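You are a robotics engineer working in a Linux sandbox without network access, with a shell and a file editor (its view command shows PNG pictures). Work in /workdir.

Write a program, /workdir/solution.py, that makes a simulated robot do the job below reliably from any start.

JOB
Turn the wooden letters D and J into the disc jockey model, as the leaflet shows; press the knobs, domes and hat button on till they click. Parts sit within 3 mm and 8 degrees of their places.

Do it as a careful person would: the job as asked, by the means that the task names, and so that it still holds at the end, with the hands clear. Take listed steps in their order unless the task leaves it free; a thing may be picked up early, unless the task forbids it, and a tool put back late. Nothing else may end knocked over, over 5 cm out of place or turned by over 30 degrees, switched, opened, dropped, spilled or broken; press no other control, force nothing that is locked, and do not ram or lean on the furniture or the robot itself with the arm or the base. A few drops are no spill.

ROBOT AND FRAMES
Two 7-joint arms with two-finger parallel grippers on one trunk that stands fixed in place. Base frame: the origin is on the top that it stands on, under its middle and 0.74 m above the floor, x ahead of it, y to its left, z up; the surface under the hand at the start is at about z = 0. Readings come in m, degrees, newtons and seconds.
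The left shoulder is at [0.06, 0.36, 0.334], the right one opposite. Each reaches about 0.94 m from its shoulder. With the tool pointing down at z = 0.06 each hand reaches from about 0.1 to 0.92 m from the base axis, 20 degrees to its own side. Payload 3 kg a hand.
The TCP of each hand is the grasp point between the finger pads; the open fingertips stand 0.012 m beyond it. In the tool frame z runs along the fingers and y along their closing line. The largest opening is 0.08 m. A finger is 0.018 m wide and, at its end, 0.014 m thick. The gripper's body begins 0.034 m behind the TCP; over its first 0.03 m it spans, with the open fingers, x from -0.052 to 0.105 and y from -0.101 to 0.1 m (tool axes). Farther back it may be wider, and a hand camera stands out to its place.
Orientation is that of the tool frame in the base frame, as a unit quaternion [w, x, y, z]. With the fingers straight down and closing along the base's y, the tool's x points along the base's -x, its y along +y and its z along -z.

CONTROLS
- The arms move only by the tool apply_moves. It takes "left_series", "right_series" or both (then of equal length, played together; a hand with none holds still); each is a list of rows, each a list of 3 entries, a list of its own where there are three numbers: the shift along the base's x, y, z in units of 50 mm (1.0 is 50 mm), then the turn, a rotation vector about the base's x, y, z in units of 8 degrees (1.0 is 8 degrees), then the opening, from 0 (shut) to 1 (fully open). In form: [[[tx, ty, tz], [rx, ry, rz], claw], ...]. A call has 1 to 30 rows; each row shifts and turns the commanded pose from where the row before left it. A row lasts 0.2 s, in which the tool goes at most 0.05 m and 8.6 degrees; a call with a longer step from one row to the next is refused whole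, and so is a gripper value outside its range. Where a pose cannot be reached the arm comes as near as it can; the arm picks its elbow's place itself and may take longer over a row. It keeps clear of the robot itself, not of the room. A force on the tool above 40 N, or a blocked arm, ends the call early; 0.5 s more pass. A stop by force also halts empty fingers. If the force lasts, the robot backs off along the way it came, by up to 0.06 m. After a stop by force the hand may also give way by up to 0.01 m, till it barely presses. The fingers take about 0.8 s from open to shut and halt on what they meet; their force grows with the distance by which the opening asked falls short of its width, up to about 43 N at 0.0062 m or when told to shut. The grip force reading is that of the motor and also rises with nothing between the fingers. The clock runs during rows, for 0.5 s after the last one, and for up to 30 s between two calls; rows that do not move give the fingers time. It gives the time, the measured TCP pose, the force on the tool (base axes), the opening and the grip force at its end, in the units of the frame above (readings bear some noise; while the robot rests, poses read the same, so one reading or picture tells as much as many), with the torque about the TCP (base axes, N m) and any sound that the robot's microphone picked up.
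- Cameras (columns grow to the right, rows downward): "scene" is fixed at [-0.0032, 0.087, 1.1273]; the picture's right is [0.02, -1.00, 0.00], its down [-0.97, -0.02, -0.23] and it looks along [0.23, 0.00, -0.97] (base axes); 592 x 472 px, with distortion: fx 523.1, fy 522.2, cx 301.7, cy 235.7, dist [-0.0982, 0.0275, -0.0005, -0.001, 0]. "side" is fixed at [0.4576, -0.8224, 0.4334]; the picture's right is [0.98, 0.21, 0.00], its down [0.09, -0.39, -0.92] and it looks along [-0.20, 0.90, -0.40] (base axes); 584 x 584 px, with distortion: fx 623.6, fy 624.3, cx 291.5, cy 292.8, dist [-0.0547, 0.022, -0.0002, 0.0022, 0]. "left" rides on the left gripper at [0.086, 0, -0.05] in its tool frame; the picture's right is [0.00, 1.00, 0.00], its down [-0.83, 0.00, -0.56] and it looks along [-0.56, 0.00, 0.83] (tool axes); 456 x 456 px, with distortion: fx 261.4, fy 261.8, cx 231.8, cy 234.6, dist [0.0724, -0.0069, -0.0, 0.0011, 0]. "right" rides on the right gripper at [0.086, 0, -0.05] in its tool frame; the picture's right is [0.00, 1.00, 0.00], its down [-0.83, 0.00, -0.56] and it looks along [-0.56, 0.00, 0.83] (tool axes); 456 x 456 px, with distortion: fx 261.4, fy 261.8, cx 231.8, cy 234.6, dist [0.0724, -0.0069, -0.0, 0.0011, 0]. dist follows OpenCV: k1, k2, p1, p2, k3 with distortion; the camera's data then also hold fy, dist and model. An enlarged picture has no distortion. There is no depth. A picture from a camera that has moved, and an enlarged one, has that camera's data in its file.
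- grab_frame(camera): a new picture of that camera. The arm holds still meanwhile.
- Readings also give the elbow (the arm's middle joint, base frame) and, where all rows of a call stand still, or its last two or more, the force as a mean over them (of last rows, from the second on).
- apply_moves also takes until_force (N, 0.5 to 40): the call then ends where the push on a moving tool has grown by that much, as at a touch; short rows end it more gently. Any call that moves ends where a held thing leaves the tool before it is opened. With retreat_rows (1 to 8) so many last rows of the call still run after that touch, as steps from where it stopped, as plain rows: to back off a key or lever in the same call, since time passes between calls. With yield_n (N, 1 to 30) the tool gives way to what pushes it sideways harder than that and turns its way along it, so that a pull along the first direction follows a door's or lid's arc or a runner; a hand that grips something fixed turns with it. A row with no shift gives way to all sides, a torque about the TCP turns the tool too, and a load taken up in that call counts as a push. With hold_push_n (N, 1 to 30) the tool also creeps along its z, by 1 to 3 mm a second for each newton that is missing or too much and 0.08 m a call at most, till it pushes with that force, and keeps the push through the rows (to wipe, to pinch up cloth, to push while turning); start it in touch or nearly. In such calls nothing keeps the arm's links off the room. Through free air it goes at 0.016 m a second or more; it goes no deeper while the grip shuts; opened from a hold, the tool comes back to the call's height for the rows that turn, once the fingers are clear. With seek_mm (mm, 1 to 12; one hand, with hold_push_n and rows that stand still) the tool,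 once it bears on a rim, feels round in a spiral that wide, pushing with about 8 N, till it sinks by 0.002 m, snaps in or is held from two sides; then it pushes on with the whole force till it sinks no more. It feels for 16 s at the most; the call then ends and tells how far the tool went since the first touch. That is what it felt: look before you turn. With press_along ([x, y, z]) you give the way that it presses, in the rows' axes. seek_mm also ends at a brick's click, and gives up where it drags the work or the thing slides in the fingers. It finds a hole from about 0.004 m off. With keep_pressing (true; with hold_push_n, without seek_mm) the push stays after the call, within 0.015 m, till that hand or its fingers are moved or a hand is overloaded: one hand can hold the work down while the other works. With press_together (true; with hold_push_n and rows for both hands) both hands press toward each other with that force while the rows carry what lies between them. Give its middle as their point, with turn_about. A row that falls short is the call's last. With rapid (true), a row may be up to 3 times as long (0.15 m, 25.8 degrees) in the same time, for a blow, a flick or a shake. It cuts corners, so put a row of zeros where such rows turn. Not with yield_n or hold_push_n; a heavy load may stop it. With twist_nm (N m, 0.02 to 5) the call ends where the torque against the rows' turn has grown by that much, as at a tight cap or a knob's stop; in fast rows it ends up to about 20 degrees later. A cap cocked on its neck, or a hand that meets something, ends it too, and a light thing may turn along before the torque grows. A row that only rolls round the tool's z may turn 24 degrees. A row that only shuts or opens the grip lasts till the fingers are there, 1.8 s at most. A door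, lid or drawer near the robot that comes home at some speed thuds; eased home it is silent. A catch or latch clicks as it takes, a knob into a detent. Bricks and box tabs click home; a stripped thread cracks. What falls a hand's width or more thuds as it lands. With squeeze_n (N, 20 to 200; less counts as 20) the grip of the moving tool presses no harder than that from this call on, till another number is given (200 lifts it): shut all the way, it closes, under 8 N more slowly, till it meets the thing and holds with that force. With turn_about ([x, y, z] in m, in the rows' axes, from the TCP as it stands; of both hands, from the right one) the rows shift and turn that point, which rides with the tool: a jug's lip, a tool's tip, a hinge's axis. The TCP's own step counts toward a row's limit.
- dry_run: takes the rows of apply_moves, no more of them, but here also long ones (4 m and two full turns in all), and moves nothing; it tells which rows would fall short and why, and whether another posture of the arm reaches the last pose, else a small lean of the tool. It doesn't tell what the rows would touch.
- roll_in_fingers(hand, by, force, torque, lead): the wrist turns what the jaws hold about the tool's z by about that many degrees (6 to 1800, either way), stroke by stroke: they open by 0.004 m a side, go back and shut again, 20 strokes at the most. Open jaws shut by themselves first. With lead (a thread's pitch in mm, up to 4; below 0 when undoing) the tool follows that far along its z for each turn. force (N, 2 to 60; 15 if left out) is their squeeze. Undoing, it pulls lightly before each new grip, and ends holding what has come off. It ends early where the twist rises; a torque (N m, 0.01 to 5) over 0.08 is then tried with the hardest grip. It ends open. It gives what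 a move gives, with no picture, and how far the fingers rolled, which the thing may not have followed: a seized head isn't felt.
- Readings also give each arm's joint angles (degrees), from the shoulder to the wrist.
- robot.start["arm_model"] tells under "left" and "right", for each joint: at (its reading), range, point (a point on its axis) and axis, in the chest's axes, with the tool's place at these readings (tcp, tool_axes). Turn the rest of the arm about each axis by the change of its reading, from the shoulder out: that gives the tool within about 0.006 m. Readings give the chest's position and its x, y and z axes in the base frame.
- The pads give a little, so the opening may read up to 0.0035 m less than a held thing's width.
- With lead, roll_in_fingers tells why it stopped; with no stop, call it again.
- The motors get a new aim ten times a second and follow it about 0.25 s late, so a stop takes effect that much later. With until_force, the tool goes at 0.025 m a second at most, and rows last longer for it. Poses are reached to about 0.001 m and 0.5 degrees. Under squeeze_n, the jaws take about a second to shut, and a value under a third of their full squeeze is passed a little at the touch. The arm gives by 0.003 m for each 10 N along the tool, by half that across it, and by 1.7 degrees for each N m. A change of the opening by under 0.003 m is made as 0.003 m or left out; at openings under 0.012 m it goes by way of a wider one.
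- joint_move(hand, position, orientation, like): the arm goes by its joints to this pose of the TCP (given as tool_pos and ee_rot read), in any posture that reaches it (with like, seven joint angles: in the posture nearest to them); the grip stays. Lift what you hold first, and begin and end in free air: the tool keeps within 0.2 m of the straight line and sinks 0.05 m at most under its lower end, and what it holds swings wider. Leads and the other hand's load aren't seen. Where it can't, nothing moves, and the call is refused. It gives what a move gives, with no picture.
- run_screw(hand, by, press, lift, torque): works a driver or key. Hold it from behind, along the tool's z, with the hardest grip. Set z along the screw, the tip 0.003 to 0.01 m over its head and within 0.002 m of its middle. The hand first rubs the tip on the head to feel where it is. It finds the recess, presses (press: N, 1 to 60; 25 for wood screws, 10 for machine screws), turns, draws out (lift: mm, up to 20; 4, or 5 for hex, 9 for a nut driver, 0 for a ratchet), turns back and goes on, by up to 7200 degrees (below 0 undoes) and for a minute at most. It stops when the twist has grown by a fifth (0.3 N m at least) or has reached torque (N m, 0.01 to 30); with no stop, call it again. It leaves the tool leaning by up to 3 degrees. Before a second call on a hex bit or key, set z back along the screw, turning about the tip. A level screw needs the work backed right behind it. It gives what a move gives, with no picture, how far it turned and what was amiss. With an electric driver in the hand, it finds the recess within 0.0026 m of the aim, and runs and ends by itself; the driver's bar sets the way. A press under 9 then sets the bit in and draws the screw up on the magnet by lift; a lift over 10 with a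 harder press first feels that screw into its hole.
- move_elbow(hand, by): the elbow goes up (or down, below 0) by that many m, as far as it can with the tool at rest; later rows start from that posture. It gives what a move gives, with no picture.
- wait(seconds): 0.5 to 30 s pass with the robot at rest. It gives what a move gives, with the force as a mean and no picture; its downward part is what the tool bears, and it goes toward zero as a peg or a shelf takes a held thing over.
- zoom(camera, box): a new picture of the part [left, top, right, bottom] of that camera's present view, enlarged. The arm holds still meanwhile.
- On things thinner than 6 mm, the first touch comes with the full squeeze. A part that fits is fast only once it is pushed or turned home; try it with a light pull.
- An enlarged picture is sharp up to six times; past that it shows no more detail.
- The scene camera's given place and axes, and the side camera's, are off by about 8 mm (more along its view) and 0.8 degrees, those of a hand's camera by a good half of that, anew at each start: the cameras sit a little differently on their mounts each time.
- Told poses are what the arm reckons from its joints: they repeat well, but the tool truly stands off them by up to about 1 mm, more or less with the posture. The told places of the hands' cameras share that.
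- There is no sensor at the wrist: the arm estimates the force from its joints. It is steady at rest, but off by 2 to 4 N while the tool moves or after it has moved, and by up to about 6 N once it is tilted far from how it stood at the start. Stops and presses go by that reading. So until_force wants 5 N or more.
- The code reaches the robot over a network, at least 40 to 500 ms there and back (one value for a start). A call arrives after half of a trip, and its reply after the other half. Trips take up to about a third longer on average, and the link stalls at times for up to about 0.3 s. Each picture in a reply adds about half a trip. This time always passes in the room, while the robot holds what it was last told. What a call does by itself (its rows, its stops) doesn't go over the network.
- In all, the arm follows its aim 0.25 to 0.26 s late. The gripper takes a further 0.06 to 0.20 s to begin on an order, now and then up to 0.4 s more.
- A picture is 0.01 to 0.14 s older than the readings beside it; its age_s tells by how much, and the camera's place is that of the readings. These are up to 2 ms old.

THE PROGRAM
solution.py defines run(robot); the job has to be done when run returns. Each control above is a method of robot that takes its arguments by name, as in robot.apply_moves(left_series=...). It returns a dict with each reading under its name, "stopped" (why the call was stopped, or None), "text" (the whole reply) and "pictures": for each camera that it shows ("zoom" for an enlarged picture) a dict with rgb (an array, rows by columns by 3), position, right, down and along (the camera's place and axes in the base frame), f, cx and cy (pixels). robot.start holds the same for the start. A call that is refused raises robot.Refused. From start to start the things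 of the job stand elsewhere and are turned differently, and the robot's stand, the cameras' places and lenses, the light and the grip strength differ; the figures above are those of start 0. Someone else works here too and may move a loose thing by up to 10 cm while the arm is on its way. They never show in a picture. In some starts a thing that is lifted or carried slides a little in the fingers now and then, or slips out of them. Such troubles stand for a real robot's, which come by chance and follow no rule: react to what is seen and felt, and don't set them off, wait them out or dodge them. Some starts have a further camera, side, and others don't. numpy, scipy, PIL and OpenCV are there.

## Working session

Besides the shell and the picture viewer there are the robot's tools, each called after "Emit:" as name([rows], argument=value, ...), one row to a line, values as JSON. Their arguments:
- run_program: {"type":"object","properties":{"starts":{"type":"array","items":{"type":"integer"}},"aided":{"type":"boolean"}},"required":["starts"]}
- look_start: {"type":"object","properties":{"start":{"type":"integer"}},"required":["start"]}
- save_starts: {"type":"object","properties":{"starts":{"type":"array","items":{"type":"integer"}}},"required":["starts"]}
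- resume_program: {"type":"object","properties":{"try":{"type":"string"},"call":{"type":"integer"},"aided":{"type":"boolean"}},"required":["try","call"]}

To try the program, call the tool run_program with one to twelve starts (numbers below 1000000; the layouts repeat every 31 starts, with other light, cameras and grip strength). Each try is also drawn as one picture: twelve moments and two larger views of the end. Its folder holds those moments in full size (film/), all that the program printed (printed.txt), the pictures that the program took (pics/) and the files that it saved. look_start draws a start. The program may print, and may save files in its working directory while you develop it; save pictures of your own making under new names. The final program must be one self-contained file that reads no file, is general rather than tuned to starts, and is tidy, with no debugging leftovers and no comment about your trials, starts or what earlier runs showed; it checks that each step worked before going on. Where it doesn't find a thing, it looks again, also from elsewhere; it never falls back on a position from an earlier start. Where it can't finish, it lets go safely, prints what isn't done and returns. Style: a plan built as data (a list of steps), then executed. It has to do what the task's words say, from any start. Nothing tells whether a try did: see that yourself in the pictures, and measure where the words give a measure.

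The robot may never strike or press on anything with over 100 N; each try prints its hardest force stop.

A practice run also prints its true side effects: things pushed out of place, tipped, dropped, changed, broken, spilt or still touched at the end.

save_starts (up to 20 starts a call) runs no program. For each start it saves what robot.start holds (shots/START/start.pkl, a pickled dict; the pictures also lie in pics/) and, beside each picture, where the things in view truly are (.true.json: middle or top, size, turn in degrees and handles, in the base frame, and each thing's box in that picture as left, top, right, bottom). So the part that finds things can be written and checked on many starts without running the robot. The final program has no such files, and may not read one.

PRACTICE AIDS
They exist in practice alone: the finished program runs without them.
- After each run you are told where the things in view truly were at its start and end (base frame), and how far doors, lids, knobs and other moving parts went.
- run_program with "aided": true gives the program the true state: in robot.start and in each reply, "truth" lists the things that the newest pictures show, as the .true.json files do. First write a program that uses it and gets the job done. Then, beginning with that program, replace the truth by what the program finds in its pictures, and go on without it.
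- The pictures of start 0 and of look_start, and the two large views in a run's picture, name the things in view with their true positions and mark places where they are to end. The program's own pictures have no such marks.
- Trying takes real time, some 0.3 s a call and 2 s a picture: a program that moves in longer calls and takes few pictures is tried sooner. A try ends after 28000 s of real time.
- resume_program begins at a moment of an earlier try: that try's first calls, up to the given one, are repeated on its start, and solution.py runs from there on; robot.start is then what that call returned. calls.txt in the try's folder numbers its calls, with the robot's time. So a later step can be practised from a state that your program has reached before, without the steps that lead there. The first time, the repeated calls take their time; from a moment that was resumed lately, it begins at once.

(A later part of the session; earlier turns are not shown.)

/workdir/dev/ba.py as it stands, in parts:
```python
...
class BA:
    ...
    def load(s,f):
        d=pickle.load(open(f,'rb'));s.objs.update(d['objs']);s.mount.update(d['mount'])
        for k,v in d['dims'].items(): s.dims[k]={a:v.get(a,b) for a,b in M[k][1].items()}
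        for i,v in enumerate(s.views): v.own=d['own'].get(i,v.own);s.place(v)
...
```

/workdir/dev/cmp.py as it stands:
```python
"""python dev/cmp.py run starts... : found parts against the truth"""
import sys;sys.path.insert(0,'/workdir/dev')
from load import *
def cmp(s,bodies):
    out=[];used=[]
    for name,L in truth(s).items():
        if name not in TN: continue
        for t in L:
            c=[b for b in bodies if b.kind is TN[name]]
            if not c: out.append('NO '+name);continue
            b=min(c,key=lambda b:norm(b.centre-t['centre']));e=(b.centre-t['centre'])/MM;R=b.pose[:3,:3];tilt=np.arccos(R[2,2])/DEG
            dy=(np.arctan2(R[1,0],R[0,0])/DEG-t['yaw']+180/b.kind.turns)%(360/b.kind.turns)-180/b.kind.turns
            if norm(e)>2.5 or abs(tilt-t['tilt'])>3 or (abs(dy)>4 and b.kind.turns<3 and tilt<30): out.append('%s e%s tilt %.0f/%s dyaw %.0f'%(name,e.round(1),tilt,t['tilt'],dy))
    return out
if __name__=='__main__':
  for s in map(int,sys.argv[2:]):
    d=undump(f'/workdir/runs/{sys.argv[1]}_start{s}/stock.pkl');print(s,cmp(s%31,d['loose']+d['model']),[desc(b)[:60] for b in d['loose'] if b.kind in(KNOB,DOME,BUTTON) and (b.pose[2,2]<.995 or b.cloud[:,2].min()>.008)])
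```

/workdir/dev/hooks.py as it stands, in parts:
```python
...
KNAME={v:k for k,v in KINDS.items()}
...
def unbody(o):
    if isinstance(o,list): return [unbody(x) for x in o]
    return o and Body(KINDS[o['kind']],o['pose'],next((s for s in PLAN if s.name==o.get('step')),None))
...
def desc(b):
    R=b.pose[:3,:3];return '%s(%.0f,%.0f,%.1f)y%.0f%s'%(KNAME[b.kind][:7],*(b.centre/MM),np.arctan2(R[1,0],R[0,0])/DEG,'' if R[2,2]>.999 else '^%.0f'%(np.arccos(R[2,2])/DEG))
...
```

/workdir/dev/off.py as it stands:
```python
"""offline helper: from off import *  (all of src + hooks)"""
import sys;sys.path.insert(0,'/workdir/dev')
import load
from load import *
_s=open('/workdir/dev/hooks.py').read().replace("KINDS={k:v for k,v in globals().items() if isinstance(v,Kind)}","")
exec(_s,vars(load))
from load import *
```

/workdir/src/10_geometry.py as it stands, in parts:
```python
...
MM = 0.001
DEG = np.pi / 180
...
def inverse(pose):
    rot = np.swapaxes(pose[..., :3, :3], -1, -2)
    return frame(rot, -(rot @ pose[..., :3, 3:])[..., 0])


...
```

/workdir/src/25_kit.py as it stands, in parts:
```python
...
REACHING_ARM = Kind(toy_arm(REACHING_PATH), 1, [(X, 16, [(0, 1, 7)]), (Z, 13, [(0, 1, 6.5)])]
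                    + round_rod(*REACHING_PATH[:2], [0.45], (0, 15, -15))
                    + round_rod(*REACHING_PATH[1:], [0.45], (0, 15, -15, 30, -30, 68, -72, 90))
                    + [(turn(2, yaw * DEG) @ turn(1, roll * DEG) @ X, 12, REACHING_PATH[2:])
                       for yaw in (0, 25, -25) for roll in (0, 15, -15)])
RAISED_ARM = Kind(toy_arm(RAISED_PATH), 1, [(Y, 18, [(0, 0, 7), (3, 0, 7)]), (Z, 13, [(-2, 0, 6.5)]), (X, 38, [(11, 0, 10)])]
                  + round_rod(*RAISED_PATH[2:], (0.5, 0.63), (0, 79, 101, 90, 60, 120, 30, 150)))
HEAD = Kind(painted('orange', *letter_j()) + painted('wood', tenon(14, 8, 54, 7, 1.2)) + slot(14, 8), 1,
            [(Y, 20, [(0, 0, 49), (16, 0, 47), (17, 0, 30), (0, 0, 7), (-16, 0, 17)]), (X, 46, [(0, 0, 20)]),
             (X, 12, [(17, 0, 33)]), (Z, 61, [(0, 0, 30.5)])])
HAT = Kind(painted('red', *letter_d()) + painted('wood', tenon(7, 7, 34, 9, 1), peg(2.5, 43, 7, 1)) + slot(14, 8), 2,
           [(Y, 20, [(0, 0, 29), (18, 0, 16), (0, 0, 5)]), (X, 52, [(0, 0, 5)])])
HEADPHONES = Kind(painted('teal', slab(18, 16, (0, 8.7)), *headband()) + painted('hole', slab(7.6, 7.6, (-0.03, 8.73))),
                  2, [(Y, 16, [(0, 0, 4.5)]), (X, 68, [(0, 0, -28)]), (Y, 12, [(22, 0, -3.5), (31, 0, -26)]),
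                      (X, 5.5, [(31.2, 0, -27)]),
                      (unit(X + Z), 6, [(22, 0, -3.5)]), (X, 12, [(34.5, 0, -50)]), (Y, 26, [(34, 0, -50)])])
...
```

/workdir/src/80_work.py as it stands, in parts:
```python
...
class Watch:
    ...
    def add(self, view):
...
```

View /workdir/tmp/a.png

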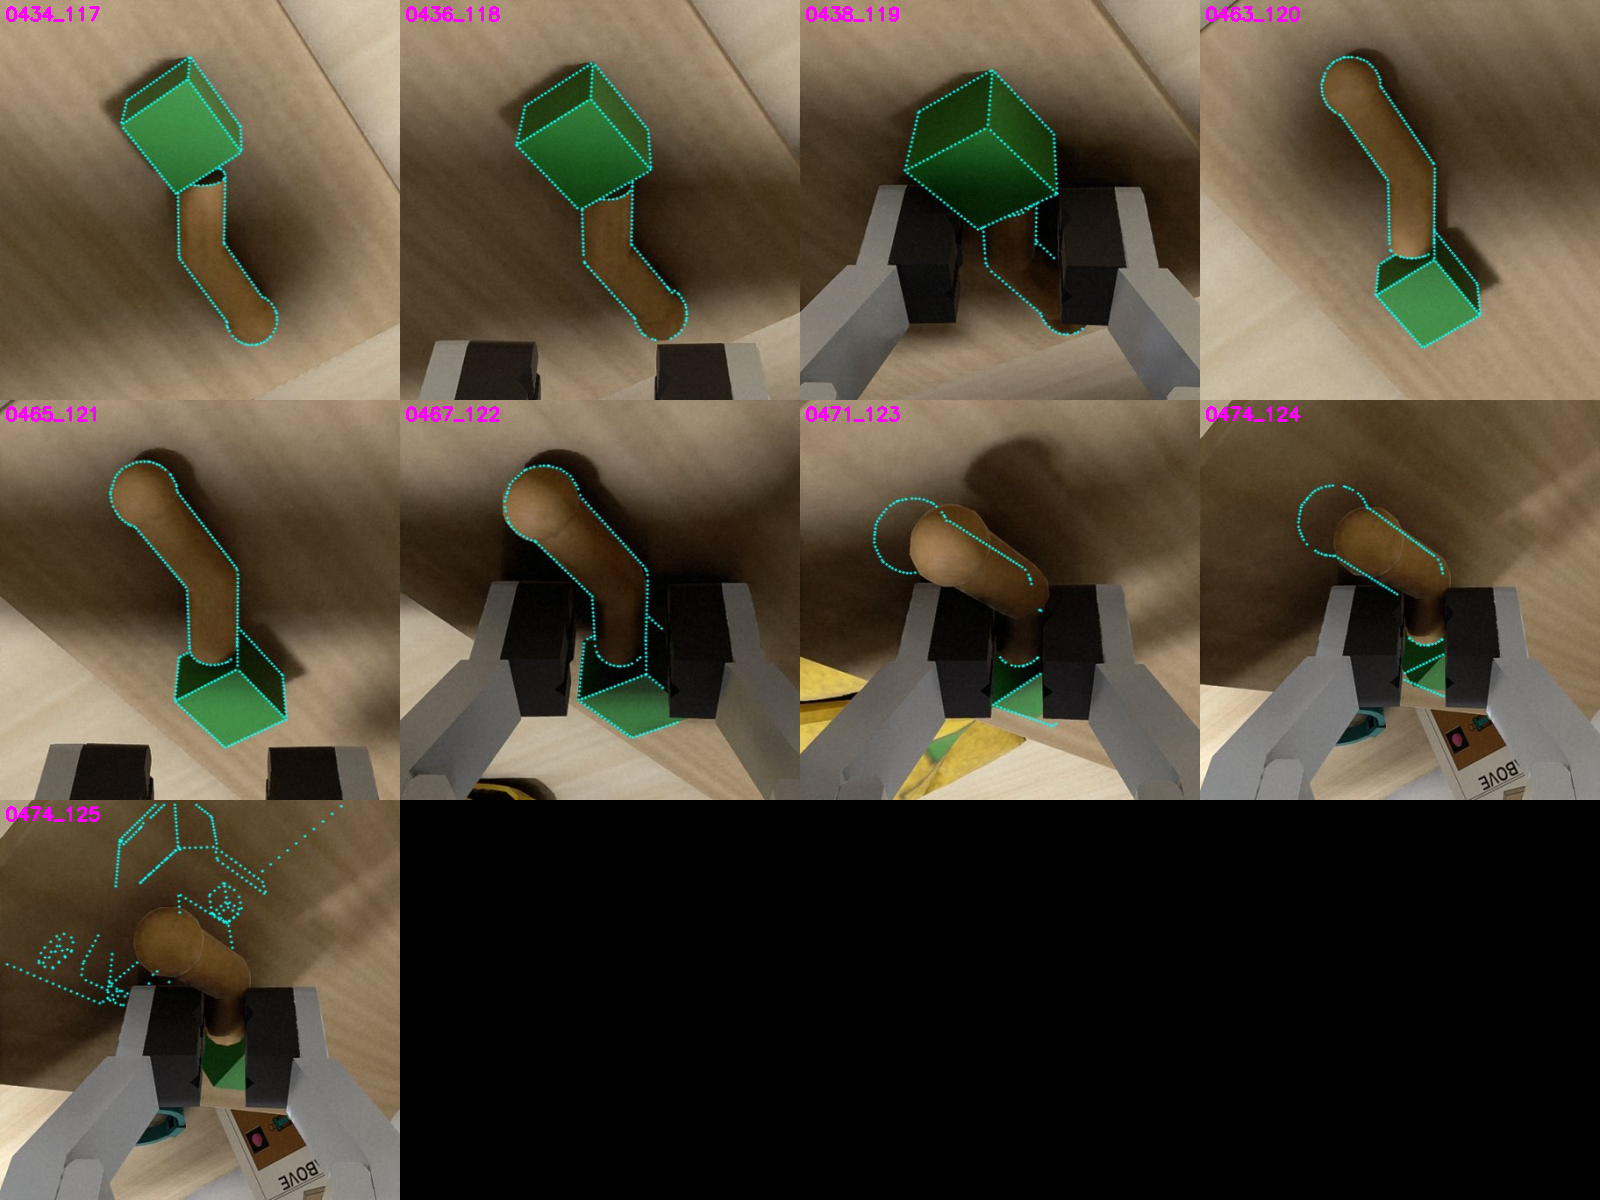

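```bash
cd /workdir; cat dev/hooks.py; cat tmp/p1.py
```

```text
# ---- development hooks
import pickle,time,os,types,traceback
np.set_printoptions(suppress=True,linewidth=200,precision=3)
KINDS={k:v for k,v in globals().items() if isinstance(v,Kind)}
KNAME={v:k for k,v in KINDS.items()}
def pack(o):
    if isinstance(o,View): return dict(_='view',raw=o.raw,focal=o.focal,middle=o.middle,told=o.told,riders=pack(o.riders),balls=o.balls,cam=id(o.camera),corr=o.camera.correction,cov=o.camera.covariance,gain=o.camera.gain)
    if isinstance(o,Body): return dict(_='body',kind=KNAME[o.kind],pose=o.pose,step=o.step and o.step.name)
    if isinstance(o,Kind): return dict(_='kind',kind=KNAME[o])
    if isinstance(o,(list,tuple)): return [pack(x) for x in o]
    if isinstance(o,dict): return {k:pack(x) for k,x in o.items()}
    return o
def unbody(o):
    if isinstance(o,list): return [unbody(x) for x in o]
    return o and Body(KINDS[o['kind']],o['pose'],next((s for s in PLAN if s.name==o.get('step')),None))
def dump(name,**kw): pickle.dump(pack(kw),open(name+'.pkl','wb'))
T0=time.time();CALLS=[0];CELL=[]
LOG=[None]
def say(*a):
    if LOG[0] is None: LOG[0]=open('log.txt','a') if '/runs/' in os.getcwd() else __import__('sys').stdout
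    print('[%4.0f|%4.0f|%4.0f|%d]'%(CELL[0].reply['time'],time.time()-T0,time.process_time(),CALLS[0]),*a,flush=True,file=LOG[0])
def desc(b):
    R=b.pose[:3,:3];return '%s(%.0f,%.0f,%.1f)y%.0f%s'%(KNAME[b.kind][:7],*(b.centre/MM),np.arctan2(R[1,0],R[0,0])/DEG,'' if R[2,2]>.999 else '^%.0f'%(np.arccos(R[2,2])/DEG))
def diff(a,b,axes=np.eye(3)):
    return '%s mm %s deg'%(((b[:3,3]-a[:3,3])@axes/MM).round(2),(vector_of(b[:3,:3]@a[:3,:3].T)@axes/DEG).round(1))
_init=Cell.__init__
def init(self,robot): _init(self,robot);CELL[:]=[self]
Cell.__init__=init
_call=Cell.call
def call(self,name,**kw):
    def note(ok):
        if name=='joint_move': pickle.dump(dict(kw,ok=ok,before=before,after={h.side:h.q for h in self.hands},opening={h.side:h.opening for h in self.hands},t=self.reply['time']),open('moves.pkl','ab'))
    before={h.side:h.q for h in self.hands}
    try: r=_call(self,name,**kw)
    except self.robot.Refused as e: say('   refused',name,str(e)[:90]);note(False);raise
    note(True)
    CALLS[0]+=1;return r
Cell.call=call
def checkpoint(c,name):
    if not os.path.exists('start.pkl'): pickle.dump(c.start0 if hasattr(c,'start0') else c.robot.start,open('start.pkl','wb'))
    dump('cp_'+name,calls=CALLS[0],clicked=[s.name for s,v in c.clicked.items() if v],reply={k:v for k,v in c.reply.items() if k!='pictures'},corner=c.corner,doubt=c.doubt,cloth=c.cloth,furniture=c.furniture,model=c.model,loose=c.loose,
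         hands=[dict(cam=vars(h.camera),offsets=np.array(h.offsets),asked=h.asked_opening,parked=h.parked,drift=h.drift,load=h.load,width=h.load_width) for h in c.hands])
def restore(robot,path):
    d=pickle.load(open(path,'rb'));st=pickle.load(open(os.path.dirname(path)+'/start.pkl','rb'))
    c=Cell(types.SimpleNamespace(start=st));c.start0=st;CALLS[0]=d['calls']
    if robot: c.robot=robot
    c.reply=d['reply'];c.corner,c.doubt,c.cloth=d['corner'],d['doubt'],d['cloth'];c.furniture,c.model,c.loose=(unbody(d[k]) for k in ('furniture','model','loose'))
    c.clicked={s:s.name in d.get('clicked',[s.name]) for s in PLAN}
    for h,s in zip(c.hands,d['hands']):
        h.calibrated=True
        vars(h.camera).update(s['cam']);h.offsets=list(s['offsets']);h.asked_opening,h.parked,h.drift,h.load,h.load_width=s['asked'],s['parked'],s['drift'],unbody(s['load']),s['width']
    return c
KIT=[s.kind for s in PLAN]
KEPT=[0]
def keep(view,bodies,others):
    if '/runs/' not in os.getcwd(): return
    im=np.clip(view.rgb,0,255).astype('u1').copy()
    for b in bodies:
        e=visible_edges(view,b,[o for o in list(bodies)+list(others) if o is not b],300)
        for p in view.project(carry(b.pose,e.points(b.shape)))[0]: cv2.circle(im,tuple(np.round(p*8).astype(int)),7,(255,0,0) if b.kind is HEADPHONES else (0,255,255),-1,cv2.LINE_AA,3)
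    os.makedirs('ov',exist_ok=True);KEPT[0]+=1
    cv2.imwrite('ov/%04d_%d.jpg'%(CALLS[0],KEPT[0]),im[...,::-1],[1,85])
    pickle.dump(pack(dict(view=view,bodies=list(bodies),others=list(others))),open('ov/%04d_%d.pkl'%(CALLS[0],KEPT[0]),'wb'))
def sounds(c): return [l for l in c.reply['text'].split('\n') if not l.startswith(('left','right','chest','time','stopped'))]
def resumed(robot):
    return RESUME and restore(robot,'/workdir/runs/%s/cp_%s.pkl'%RESUME)
RESUME=None
import sys;sys.path.insert(0,'/workdir/dev')
from off import *
def lean(p): return np.arccos(np.clip(-p[2,2],-1,1))/DEG
def stock(s):
    cps=sorted([f for f in glob.glob('/workdir/runs/*/cp_stock.pkl') if int(f.split('start')[1].split('/')[0])%31==s]) if s<31 else sorted(glob.glob(f'/workdir/runs/*_start{s}/cp_stock.pkl'))
    for f in cps[::-1]:
        c=restore(None,f)
        if c.model:
            c.cloth=heaped(c.cloth) if c.cloth[:,2].max()<.046 else c.cloth;return c
    d=undump(sorted(glob.glob(f'/workdir/runs/*_start{s}/stock.pkl'))[-1]);c=Cell(types.SimpleNamespace(start=start(s)));c.corner=d['corner']
    c.loose,c.model,c.furniture,c.cloth=d['loose'],d['model'],d['furniture'],heaped(d['cloth']);c.doubt=.012
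    return c
def show(m): return 'none' if not m.lanes else '%s %.1f w%.0f %s'%(m.hand.side[0],m.cost,m.lanes[0].width/MM,'/'.join('%.0f'%lean(l.pose) for l in m.lanes))
def toppled(b):
    ups=b.kind.rests[:,2,:3]@b.pose[:3,:3].T;up=ups[ups[:,2].argmax()];c=carry(b.pose,b.kind.middle);fl=CELL[0].floor_under(c[None])[0]
    return Body(b.kind,shifted(b.kind.standing(rot_onto(up,UP)@b.pose[:3,:3]),[c[0],c[1],fl]))
def upto(c,name):
    for st in PLAN:
        if st.name==name: return st
        P=[b for b in c.loose if b.kind is st.kind]
        if P: c.loose.remove(P[0])
        c.model.append(st.body(c.model[0]))
def sim_step(c,st):
    t0=time.time();txt='';bad=False
    for k in range(8):
        P=[b for b in c.loose if b.kind is st.kind]
        if not P: return 'MISSING',True
        c.attempts[st]=k
        try: r=plan_rescue(c,st);m=r or plan_fetch(c,st,P)
        except Setback: txt+=' NONE '+desc(P[0]);c.loose.remove(P[0]);bad=True;break
        if r: txt+=' | RESCUE'
        c.loose.remove(m.part);sl=m.lanes[0].slide
        if sl.any():
            bad=True;txt+=' | NUDGE %s %s %s'%(desc(m.part),show(m),(sl/MM).round());c.loose.append(m.part.moved(frame(pos=sl-.003*unit(sl))));continue
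        txt+=' | '+desc(m.part)+' '+show(m);bad|=m.cost>3.5 or not m.target.final
        if m.target.final: break
        c.stops[st]+=m.part.kind is st.kind
        c.loose.append(toppled(m.lanes[1].part))
    return txt.replace(KNAME[st.kind][:7],'')+' %.0fs'%(time.time()-t0),bad
if __name__=='__main__':
  for a in sys.argv[1:]:
    s=int(a);c=stock(s);T0=time.time();out=[]
    for st in PLAN:
        txt,bad=sim_step(c,st)
        if bad: out.append('  %s%s'%(st.name,txt))
        c.model.append(st.body(c.model[0]))
    print('layout',s,'%.0fs'%(time.time()-T0));print('\n'.join(out),flush=True)
```

```bash
cd /workdir && cat src/25_kit.py; cat dev/offl.py; ls shots | head -50; cat shots/14/pics/000_scene.true.json | head -c 3000
```

```text
# ----------------------------------------------------------------------------
# The kit. A part's frame lies in the mouth of its socket, with z up and -y to the front.
# ----------------------------------------------------------------------------

ROUND = 24
X, Y, Z = np.eye(3)
STAGE_TOP = 18


@dataclass(eq=False)
class Kind:
    """A sort of thing: its look, how many turns about z leave it the same, and where fingers can pinch it."""
    pieces: list
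    turns: int = 1
    pinches: list = ()  # (closing axis, width, places), in millimetres
    label: str = None   # the colour of a small mark that gives it away

    @cached_property
    def shape(self):
        return Shape(self.pieces)

    @cached_property
    def volume(self):
        return sum(ConvexHull(points * MM).volume for colour, points in self.pieces if colour == self.pieces[0][0])

    @property
    def colour(self):
        return COLOUR_INDEX[self.pieces[0][0]]

    @property
    def symmetries(self):
        return frame(turn(2, np.arange(self.turns) * 2 * np.pi / self.turns))

    @cached_property
    def middle(self):
        """The centre of its weight."""
        grid = self.shape.low + np.ptp(self.shape.corners, axis=0) * (np.argwhere(np.ones((15, 15, 15))) + 0.5) / 15
        return grid[self.shape.depth(grid) < 0].mean(0)

    def standing(self, rot):
        """The pose in which it touches a level top when turned so, with its weight over the origin."""
        corners = (self.shape.corners - self.middle) @ rot.T
        return frame(rot, -corners[:, 2].min() * UP - rot @ self.middle)

    @cached_property
    def rests(self):
        """The poses in which it lies firmly on a level top; the most upright first."""
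        found = []
        for x, y, z, _ in sorted(ConvexHull(self.shape.corners - self.middle).equations, key=lambda face: -face[3]):
            rot = rot_onto((0, np.hypot(x, y), z) if self.turns == ROUND else (x, y, z), -UP)
            if all(rot[2] @ other[2, :3] < np.cos(8 * DEG) for other in found):
                pose = self.standing(rot)
                corners, height = carry(pose, self.shape.corners), carry(pose, self.middle)[2]
                foot = corners[corners[:, 2] < 0.35 * MM, :2]
                if len(foot) > 2 and ConvexHull(foot, qhull_options='QJ').equations[:, 2].max() < -0.12 * height:
                    found.append(pose)
        return np.array(sorted(found, key=lambda pose: -pose[2, 2]))

    def tipped(self, rest):
        """Poses tipped a little out of a rest, from which it drops back into it."""
        for axis in (X, -X, Y, -Y):
            poses = [self.standing(rot_of(axis * angle * DEG) @ rest[:3, :3]) for angle in (15, 22, 25)]
            if np.all(np.diff(carry(np.array(poses), self.middle)[:, 2]) > 0):
                yield poses[0]


@dataclass(eq=False)
class Body:
    kind: Kind
    pose: np.ndarray
    step: object = None  # the step of the plan that has put it in its place

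    @property
    def shape(self):
        return self.kind.shape

    @cached_property
    def centre(self):
        return carry(self.pose, self.shape.centre)

    @property
    def cloud(self):
        return carry(self.pose, self.shape.cloud)

    def moved(self, by):
        return Body(self.kind, by @ self.pose, self.step)

    def move(self, by):
        self.pose, self.centre = by @ self.pose, carry(by, self.centre)


def painted(colour, *pieces):
    return [(colour, piece) for piece in pieces]


def both_sides(piece, by=(0, 0, 0)):
    return [(piece + by) * [side, 1, 1] for side in (1, -1)]


def round_socket(radius):
    return painted('hole', patch(radius + 1.1, 0, -1))


def slot(width, depth):
    return painted('hole', slab(width + 2.2, depth + 2.2, (-0.03, 0)))


def round_rod(start, end, shares, degrees):
    """Pinches on a rod of 10 mm, at shares of its length and turned round it by so many degrees."""
    way = np.subtract(end, start)
    ring = rot_of(np.outer(np.array(degrees) * DEG, unit(way))) @ unit(np.cross(way, UP))
    return [(axis, 10, start + np.outer(shares, way)) for axis in ring]


def cone(radius, z, rim, dot):
    return [(colour, upright(patch(r, 0, layer) + (0, z, 0), -20))
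            for colour, r, layer in (('grey', radius, 1), ('black', radius - rim, 2), ('grey', dot, 3))]


def letter_j():
    bend = np.linspace(180, 270, 7)
    outer = [(-23, 27)] + arc((-9, 14), 14, bend) + arc((9, 14), 14, bend + 90) + [(23, 45)]
    inner = [(-11, 27)] + arc((-6, 18), 5, bend) + arc((6, 18), 5, bend + 90) + [(11, 45)]
    return band(outer, inner, 20) + [block((-14, 23), (-10, 10), (45, 54))]


def letter_d():
    bend = np.linspace(0, 180, 17)
    outer, inner = arc((0, 8.8), (26, 25.9), bend), arc((0, 10), (14.1, 15.1), bend)
    return band(outer, inner, 20) + [prism([(-26, 0), (26, 0), outer[0], inner[0], inner[-1], outer[-1]], 20)]


def headband():
    outer = [(34, -42)] + arc((0, -25.7), (34, 34.3), np.linspace(0, 77, 9))
    inner = [(28.5, -42)] + arc((0, -25.7), (28.5, 28.7), np.linspace(0, 75, 9))
    cup = lathe([(11, 28.5), (13, 30.5), (13, 37.5), (10, 40.5)], 24)[:, ::-1] - 50 * Z
    return [half for piece in band(outer, inner, 12) + [cup] for half in both_sides(piece)]


def toy_arm(path):
    return (painted('green', slab(16, 18, (0, 13))) + painted('wood', *limb(path, 5), ball(path[-1], 6))
            + slot(7, 7))


REACHING_PATH = [(-3.4, -11.2, 6), (-14, -26, 6), (-15.2, -48, 6)]
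RAISED_PATH = [(10.9, 0, 7), (22.8, 0, 9.7), (24.9, 0, 12.4), (24, 0, 38)]

STAGE_PEGS = Kind(painted('wood', *both_sides(peg(3, STAGE_TOP, 11, 1), (43, -42, 0)),
                          *(tenon(18, 8, STAGE_TOP, 10.2, 1.1) + (x, y, 0) for x, y in ((-96, 30), (0, 24), (96, 30)))))
STAGE = Kind(painted('wood', slab(250, 160, (0, STAGE_TOP))) + STAGE_PEGS.pieces)
LEG = Kind(painted('white', lathe([(12, 0), (12, 40)])) + painted('wood', peg(3, 40, 21, 1.2)) + round_socket(3),
           ROUND, [(X, 24, [(0, 0, z) for z in (30, 20, 10)])])
DESK = Kind(painted('yellow', slab(136, 54, (0, 10))) + painted('wood', tenon(8, 18, 10, 7, 1.2))
            + painted('hole', *both_sides(patch(3.25, 10), 43 * X), *both_sides(patch(4.2, 0, -1), 43 * X)),
            2, [(Y, 54, [(x, 0, 6) for x in (0, 20, 45)]), (Z, 10, [(58, 0, 5), (20, 18, 5), (20, -18, 5)])])
RECORD = Kind(painted('black', lathe([(21, 0), (21, 9)], 48)) + painted('yellow', patch(8.1, 9))
              + painted('black', patch(4.5, 9, 2)), ROUND, [(X, 42, [(0, 0, 6)]), (Z, 9, [(14, 0, 4.5)])], 'yellow')
MIXER = Kind(painted('purple', slab(28, 48, (0, 14)))
             + painted('wood', *(peg(2.5, 14, 7, 1) + y * Y for y in (-13, 13))) + slot(8, 18),
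             2, [(Y, 48, [(0, 0, 7)]), (X, 28, [(0, 0, 7), (0, 14, 7)])])
KNOB = Kind(painted('orange', lathe([(7, 0), (7, 13.5), (5.5, 15)])) + round_socket(2.5),
            ROUND, [(X, 14, [(0, 0, 9), (0, 0, 5)])])
TROUSERS = Kind(painted('blue', slab(38, 24, (0, 46))) + painted('wood', tenon(18, 8, 46, 10, 1.2)) + slot(18, 8)
                + painted('white', *(shoe for y in (-12, 12) for shoe in both_sides(upright(np.vstack(
                    [patch(3, 0) + (x, 4, 0) for x in (4.5, 15)]), y)))),
                2, [(X, 38, [(0, 0, z) for z in (36, 23, 10)]),
                    (Y, 24, [(x, 0, z) for x in (0, 10) for z in (36, 23, 10)]), (Z, 56, [(0, 0, 28)])])
SHIRT = Kind(painted('green', prism([(19, 0), (36, 17), (36, 24), (-36, 24), (-36, 17), (-19, 0)], 24),
                     slab(35, 24, (24, 39)))
             + painted('wood', tenon(14, 8, 39, 9, 1.1), *both_sides(tenon(7, 7, 24, 10, 1.1), 27 * X)) + slot(18, 8),
             2, [(Y, 24, [(0, 0, 30), (0, 0, 19), (0, 0, 8), (22, 0, 16)]), (X, 72, [(0, 0, 20.5)]),
                 (Z, 48, [(0, 0, 24)])])
REACHING_ARM = Kind(toy_arm(REACHING_PATH), 1, [(X, 16, [(0, 1, 7)]), (Z, 13, [(0, 1, 6.5)])]
                    + round_rod(*REACHING_PATH[:2], [0.45], (0, 15, -15))
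                    + round_rod(*REACHING_PATH[1:], [0.45], (0, 15, -15, 30, -30, 68, -72, 90))
                    + [(turn(2, yaw * DEG) @ turn(1, roll * DEG) @ X, 12, REACHING_PATH[2:])
                       for yaw in (0, 25, -25) for roll in (0, 15, -15)])
RAISED_ARM = Kind(toy_arm(RAISED_PATH), 1, [(Y, 18, [(0, 0, 7), (3, 0, 7)]), (Z, 13, [(-2, 0, 6.5)]), (X, 38, [(11, 0, 10)])]
                  + round_rod(*RAISED_PATH[2:], (0.5, 0.63), (0, 79, 101, 90, 60, 120, 30, 150)))
HEAD = Kind(painted('orange', *letter_j()) + painted('wood', tenon(14, 8, 54, 7, 1.2)) + slot(14, 8), 1,
            [(Y, 20, [(0, 0, 49), (16, 0, 47), (17, 0, 30), (0, 0, 7), (-16, 0, 17)]), (X, 46, [(0, 0, 20)]),
             (X, 12, [(17, 0, 33)]), (Z, 61, [(0, 0, 30.5)])])
HAT = Kind(painted('red', *letter_d()) + painted('wood', tenon(7, 7, 34, 9, 1), peg(2.5, 43, 7, 1)) + slot(14, 8), 2,
           [(Y, 20, [(0, 0, 29), (18, 0, 16), (0, 0, 5)]), (X, 52, [(0, 0, 5)])])
HEADPHONES = Kind(painted('teal', slab(18, 16, (0, 8.7)), *headband()) + painted('hole', slab(7.6, 7.6, (-0.03, 8.73))),
                  2, [(Y, 16, [(0, 0, 4.5)]), (X, 68, [(0, 0, -28)]), (Y, 12, [(22, 0, -3.5), (31, 0, -26)]),
                      (X, 5.5, [(31.2, 0, -27)]),
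                      (unit(X + Z), 6, [(22, 0, -3.5)]), (X, 12, [(34.5, 0, -50)]), (Y, 26, [(34, 0, -50)])])
BUTTON = Kind(painted('white', lathe([(7.5, 0), (7.5, 11.5), (6, 13)])) + round_socket(2.5),
              ROUND, [(X, 15, [(0, 0, 7)])])
SPEAKER = Kind(painted('black', slab(44, 40, (0, 62))) + painted('wood', peg(3, 62, 8, 1.2)) + slot(18, 8)
               + cone(16.1, 21, 2.3, 4.9) + cone(7.8, 47, 1.1, 2.4),
               1, [(axis, width, [(0, 0, z) for z in (50, 31, 12)]) for axis, width in ((X, 44), (Y, 40))])
DOME = Kind(painted('pink', lathe([(12, 0), (12, 13.4), (10.8, 18.5), (9, 21.2), (6.1, 24)]))
            + round_socket(3), ROUND, [(X, 24, [(0, 0, 8)])])

FINGER = Kind(painted('black', block((-8.8, 8.8), (0, 9.5), (-5.8, 9.5)))
              + painted('white', block((-8.8, 8.8), (9.5, 14.4), (-5.8, 9.5)), np.vstack(
                  [block((-8.4, 8.4), (8.2, 15.8), (-5.8,)), block((-12.2, 12.2), (20.5, 28.5), (-30,))])))
"""python dev/offl.py run starts... : identification on the saved survey views only"""
import sys;sys.path.insert(0,'/workdir/dev')
from cmp import *
import types,time
KIT=[LEG,LEG,DESK,RECORD,RECORD,MIXER,KNOB,KNOB,TROUSERS,SHIRT,REACHING_ARM,RAISED_ARM,HEAD,HAT,HEADPHONES,BUTTON,SPEAKER,SPEAKER,DOME,DOME]
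def offcell(s,d):
    c=Cell(types.SimpleNamespace(start=start(s)));c.corner=d['corner'];c.look=lambda *a,**k:[]
    c.hands[0].camera=d['views'][0].camera;c.hands[1].camera=d['views'][-1].camera;return c
if __name__=='__main__':
  for s in map(int,sys.argv[2:]):
    t0=time.time();d=undump(f'/workdir/runs/{sys.argv[1]}_start{s}/stock.pkl');c=offcell(s,d);ok=c.find_furniture(d['views']);m=c.take_stock(KIT,d['views']+d['close'])
    print(s,ok,[KNAME[k] for k in m],cmp(s%31,c.loose+c.model),round(time.time()-t0))
0
1
10
11
12
13
14
15
16
17
18
19
2
20
21
22
23
24
25
26
27
28
29
3
30
31
32
33
4
5
6
7
8
9
{"time_s": 0.0, "things": [{"name": "model stage", "centre": [0.34, 0.13, 0.015], "size": [0.25, 0.16, 0.029], "yaw": -90.0, "tilt": 0, "foot_top_z": [0.0, 0.029], "box": [288, 211, 369, 275]}, {"name": "toy speaker", "centre": [0.465, 0.521, 0.041], "size": [0.044, 0.04, 0.07], "yaw": 48.0, "tilt": 0, "foot_top_z": [0.006, 0.076], "box": [245, 164, 260, 185]}, {"name": "desk leg", "centre": [0.432, 0.301, 0.037], "size": [0.024, 0.024, 0.061], "yaw": 9.0, "tilt": 0, "foot_top_z": [0.006, 0.067], "box": [295, 195, 301, 208]}, {"name": "toy record", "centre": [0.147, 0.564, 0.005], "size": [0.042, 0.042, 0.009], "yaw": -74.0, "tilt": 0, "foot_top_z": [0.0, 0.009]}, {"name": "toy speaker", "centre": [0.462, 0.223, 0.035], "size": [0.044, 0.04, 0.07], "yaw": -3.0, "tilt": 0, "foot_top_z": [0.0, 0.07], "box": [312, 192, 328, 213]}, {"name": "desk leg", "centre": [0.388, 0.434, 0.037], "size": [0.024, 0.024, 0.061], "yaw": 59.0, "tilt": 0, "foot_top_z": [0.006, 0.067], "box": [258, 191, 265, 204]}, {"name": "toy record", "centre": [0.463, 0.363, 0.011], "size": [0.042, 0.042, 0.009], "yaw": -76.0, "tilt": 0, "foot_top_z": [0.006, 0.015], "box": [282, 188, 293, 197]}, {"name": "desk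 top", "centre": [0.303, 0.452, 0.015], "size": [0.136, 0.054, 0.017], "yaw": -89.0, "tilt": 0, "foot_top_z": [0.006, 0.023], "box": [228, 203, 266, 228]}, {"name": "mixer block", "centre": [0.397, 0.599, 0.011], "size": [0.028, 0.048, 0.021], "yaw": 14.0, "tilt": 0, "foot_top_z": [0.0, 0.021], "box": [221, 180, 235, 190]}, {"name": "trouser block", "centre": [0.474, 0.009, 0.012], "size": [0.038, 0.024, 0.056], "yaw": -3.0, "tilt": 90, "foot_top_z": [0.0, 0.024], "box": [365, 217, 382, 233]}, {"name": "shirt block", "centre": [0.266, -0.143, 0.03], "size": [0.072, 0.024, 0.048], "yaw": -89.0, "tilt": 0, "foot_top_z": [0.006, 0.054], "box": [385, 281, 408, 298]}, {"name": "reaching arm", "centre": [0.253, -0.223, 0.012], "size": [0.031, 0.063, 0.014], "yaw": -91.0, "tilt": 0, "foot_top_z": [0.005, 0.019], "box": [410, 295, 424, 312]}, {"name": "raised arm", "centre": [0.449, -0.079, 0.025], "size": [0.039, 0.018, 0.044], "yaw": 150.0, "tilt": 21, "foot_top_z": [-0.002, 0.053], "box": [390, 233, 400, 242]}, {"name": "j-shaped head", "centre": [0.371, -0.056, 0.037], "size": [0.046, 0.02, 0.061], "yaw": -19.0, "tilt": 0, "foot_top_z": [0.006, 0.067], "box": [375, 243, 391, 260]}, {"name": "d-shaped hat", "centre": [0.366, -0.137, 0.031], "size": [0.052, 0.02, 0.05], "yaw": 124.0, "tilt": 0, "foot_top_z": [0.006, 0.056], "box": [393, 259, 410, 269]}, {"name": "toy headphones", "centre": [0.486, -0.171, 0.039], "size": [0.081, 0.026, 0.072], "yaw": -23.0, "tilt": 5, "foot_top_z": [0.0, 0.079], "box": [410, 229, 431, 249]}]}
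```

```bash
cd /workdir && cat dev/off.py && cat > tmp/h1.py <<'EOF'
import sys;sys.path.insert(0,'/workdir/dev')
from off import *
PEGS={'post':(92,-42),'a':(92,79),'b':(-25,89),'c':(-62,-96)}
seen=set()
for f in sorted(glob.glob('/workdir/runs/*/cp_stock.pkl'))[::-1]:
    s=int(f.split('start')[1].split('/')[0])%31
    if s in seen: continue
    d=pickle.load(open(f,'rb'))
    fu=unbody(d['furniture']);lo=unbody(d['loose'])
    if len(fu)<3: continue
    seen.add(s);B=fu[2]
    out=[]
    for b in lo:
        if b.kind in (REACHING_ARM,RAISED_ARM,HEADPHONES,HAT,HEAD):
            P=inverse(B.pose)@b.pose;p=P[:3,3]/MM
            n,dd=min(((k,np.hypot(*(p[:2]-v))) for k,v in PEGS.items()),key=lambda t:t[1])
            out.append('%s(%.0f,%.0f,%.0f y%.0f ^%.0f)%s'%(KNAME[b.kind][:5],*p,np.arctan2(P[1,0],P[0,0])/DEG,np.arccos(min(1,P[2,2]))/DEG,'*'+n if dd<8 else ''))
    print(s,desc(B),' '.join(sorted(out)))
EOF
python tmp/h1.py | sort -n
```

```text
"""offline helper: from off import *  (all of src + hooks)"""
import sys;sys.path.insert(0,'/workdir/dev')
import load
from load import *
_s=open('/workdir/dev/hooks.py').read().replace("KINDS={k:v for k,v in globals().items() if isinstance(v,Kind)}","")
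exec(_s,vars(load))
from load import *
0 PEG_BOA(289,-199,40.0)y-0 HAT(49,-17,4 y-35 ^0) HEAD(-56,-142,-2 y14 ^0) HEADP(111,-121,13 y83 ^89) RAISE(220,51,9 y-124 ^89) REACH(-61,-93,5 y-89 ^0)*c
1 PEG_BOA(345,-440,40.1)y-2 HAT(47,-7,6 y139 ^1) HEAD(-164,191,-2 y-66 ^0) HEADP(30,-194,46 y-174 ^48) RAISE(-123,371,9 y-172 ^90) REACH(-62,-94,6 y-90 ^1)*c
2 PEG_BOA(289,-200,40.0)y-0 HAT(8,5,4 y-107 ^0) HEAD(-40,69,5 y45 ^0) HEADP(35,176,35 y-179 ^64) RAISE(-154,120,10 y-75 ^90) REACH(-61,-93,6 y-90 ^0)*c
3 PEG_BOA(340,-248,39.8)y-0 HAT(14,27,4 y-163 ^0) HEAD(87,-145,10 y-12 ^90) HEADP(215,-99,9 y15 ^94) RAISE(81,-13,9 y82 ^20) REACH(-62,-93,7 y-90 ^0)*c
4 PEG_BOA(341,-349,39.9)y0 HAT(58,4,4 y-5 ^0) HEAD(198,-27,-1 y167 ^0) HEADP(-2,34,15 y129 ^95) RAISE(-252,177,10 y-173 ^89) REACH(-99,-128,6 y168 ^0)
5 PEG_BOA(342,-154,39.9)y-2 HAT(30,-39,3 y-140 ^0) HEAD(23,-109,5 y-1 ^0) HEADP(206,-43,8 y65 ^95) RAISE(141,-85,10 y-91 ^89) REACH(-64,-92,6 y-90 ^0)*c
6 PEG_BOA(340,-251,39.9)y0 HAT(25,33,4 y7 ^0) HEAD(130,78,5 y-23 ^0) HEADP(68,-177,26 y-161 ^79) RAISE(208,-20,10 y-157 ^90) REACH(-62,-91,6 y-90 ^1)*c
7 PEG_BOA(342,-349,40.0)y0 HAT(-6,-6,4 y-9 ^0) HEAD(221,-82,-1 y-159 ^1) HEADP(-11,28,15 y-53 ^95) RAISE(235,14,9 y164 ^89) REACH(-65,-93,6 y-90 ^0)*c
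8 PEG_BOA(357,-67,40.0)y1 HAT(-59,39,5 y-98 ^0) HEAD(-165,222,1 y-163 ^0) HEADP(14,-167,43 y-24 ^56) RAISE(-247,200,11 y-83 ^90) REACH(-218,-30,0 y14 ^1)
9 PEG_BOA(339,-448,40.0)y0 HAT(33,-22,6 y-105 ^1) HEAD(225,-49,-1 y-129 ^0) HEADP(94,-62,65 y-4 ^25) RAISE(-134,383,9 y-131 ^90) REACH(-78,-84,7 y12 ^2)
10 PEG_BOA(349,-242,39.9)y-4 HAT(-9,-22,4 y-2 ^0) HEAD(-222,115,-2 y63 ^0) HEADP(53,35,15 y-28 ^94) RAISE(-48,125,9 y160 ^47) REACH(-94,-119,6 y119 ^0)
11 PEG_BOA(352,-352,40.0)y6 HAT(-44,48,5 y147 ^0) HEAD(249,-19,-1 y89 ^0) HEADP(-2,-181,43 y175 ^53) RAISE(68,134,11 y12 ^89) REACH(-64,-93,6 y-90 ^0)*c
12 PEG_BOA(289,-199,40.0)y0 HAT(-41,34,4 y131 ^0) HEAD(-1,-88,4 y168 ^0) HEADP(112,-67,58 y-38 ^39) RAISE(244,-27,9 y-172 ^90) REACH(-94,-116,7 y71 ^13)
13 PEG_BOA(341,-199,40.0)y0 HAT(16,-6,5 y86 ^0) HEAD(-94,169,-1 y34 ^0) HEADP(189,-178,10 y38 ^95) RAISE(16,148,10 y-130 ^90) REACH(-48,-79,6 y-51 ^0)
14 PEG_BOA(338,-139,39.9)y-1 HAT(27,2,4 y125 ^0) HEAD(31,84,6 y-18 ^0) HEADP(150,-30,66 y-22 ^5) RAISE(126,52,9 y151 ^21) REACH(-62,-93,7 y-89 ^1)*c
15 PEG_BOA(340,-48,40.0)y0 HAT(19,50,6 y169 ^0) HEAD(92,80,6 y-91 ^0)*a HEADP(89,-69,65 y-136 ^22) RAISE(-118,174,10 y102 ^89) REACH(-79,-71,6 y-49 ^0)
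16 PEG_BOA(340,-198,39.9)y0 HAT(19,-43,5 y-126 ^0) HEAD(136,174,-2 y-91 ^0) HEADP(130,24,15 y25 ^92) RAISE(58,-136,11 y161 ^90) REACH(-54,-130,6 y-127 ^0)
17 PEG_BOA(338,-48,40.0)y0 HAT(-60,-68,6 y-3 ^0) HEAD(124,38,5 y155 ^0) HEADP(110,-67,68 y-83 ^11) RAISE(7,131,11 y-30 ^90) REACH(-60,-136,2 y-107 ^17)
18 PEG_BOA(350,-165,39.9)y-0 HAT(-48,58,4 y-73 ^0) HEAD(-251,171,-2 y-122 ^0) HEADP(110,61,14 y171 ^94) RAISE(106,138,10 y-158 ^89) REACH(-208,-77,-0 y172 ^1)
19 PEG_BOA(340,-449,40.1)y0 HAT(25,29,6 y-161 ^0) HEAD(130,31,5 y-151 ^0) HEADP(12,-173,35 y-26 ^68) RAISE(128,91,8 y83 ^20) REACH(-62,-93,6 y-90 ^1)*c
20 PEG_BOA(290,-201,40.0)y0 HAT(-22,4,3 y90 ^1) HEAD(-62,88,5 y24 ^0) HEADP(192,124,47 y99 ^46) RAISE(316,-26,10 y114 ^89) REACH(-81,-40,6 y-55 ^0)
22 PEG_BOA(340,-449,39.9)y0 HAT(-1,46,6 y46 ^1) HEAD(207,-10,-1 y95 ^0) HEADP(46,-34,14 y161 ^95) RAISE(-39,108,11 y87 ^38) REACH(-62,-93,6 y-91 ^0)*c
23 PEG_BOA(289,-198,39.9)y-0 HAT(-33,-24,7 y161 ^0) HEAD(246,-28,-0 y-97 ^0) HEADP(121,2,15 y6 ^91) RAISE(-24,91,6 y-90 ^4)*b REACH(-61,-94,6 y-90 ^1)*c
24 PEG_BOA(328,-339,39.9)y-2 HAT(27,11,4 y81 ^0) HEAD(-115,279,-2 y66 ^1) HEADP(61,-57,61 y8 ^32) RAISE(-5,-123,5 y-89 ^26) REACH(-74,-69,5 y-12 ^1)
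25 PEG_BOA(340,-151,39.9)y-0 
26 PEG_BOA(290,-250,39.9)y0 HAT(-52,20,4 y113 ^0) HEAD(68,-95,5 y180 ^0) HEADP(207,21,8 y74 ^95) RAISE(204,56,10 y-89 ^91) REACH(-62,-92,7 y-90 ^1)*c
28 PEG_BOA(290,-200,39.9)y0 HAT(-33,-43,4 y1 ^1) HEAD(-90,151,-3 y30 ^0) HEADP(139,2,65 y18 ^5) RAISE(50,158,8 y127 ^90) REACH(-62,-94,5 y-90 ^1)*c
29 PEG_BOA(350,-204,40.0)y1 HAT(-10,-28,4 y-11 ^1) HEAD(260,21,0 y-138 ^1) HEADP(133,50,15 y149 ^95) RAISE(-79,87,8 y24 ^20) REACH(-63,-94,6 y-90 ^0)*c
30 PEG_BOA(337,-55,39.9)y0 HAT(55,-17,5 y54 ^0) HEAD(90,-103,6 y86 ^0) HEADP(107,39,15 y-135 ^92) RAISE(-58,139,3 y-21 ^20) REACH(-238,-93,0 y-158 ^0)
```

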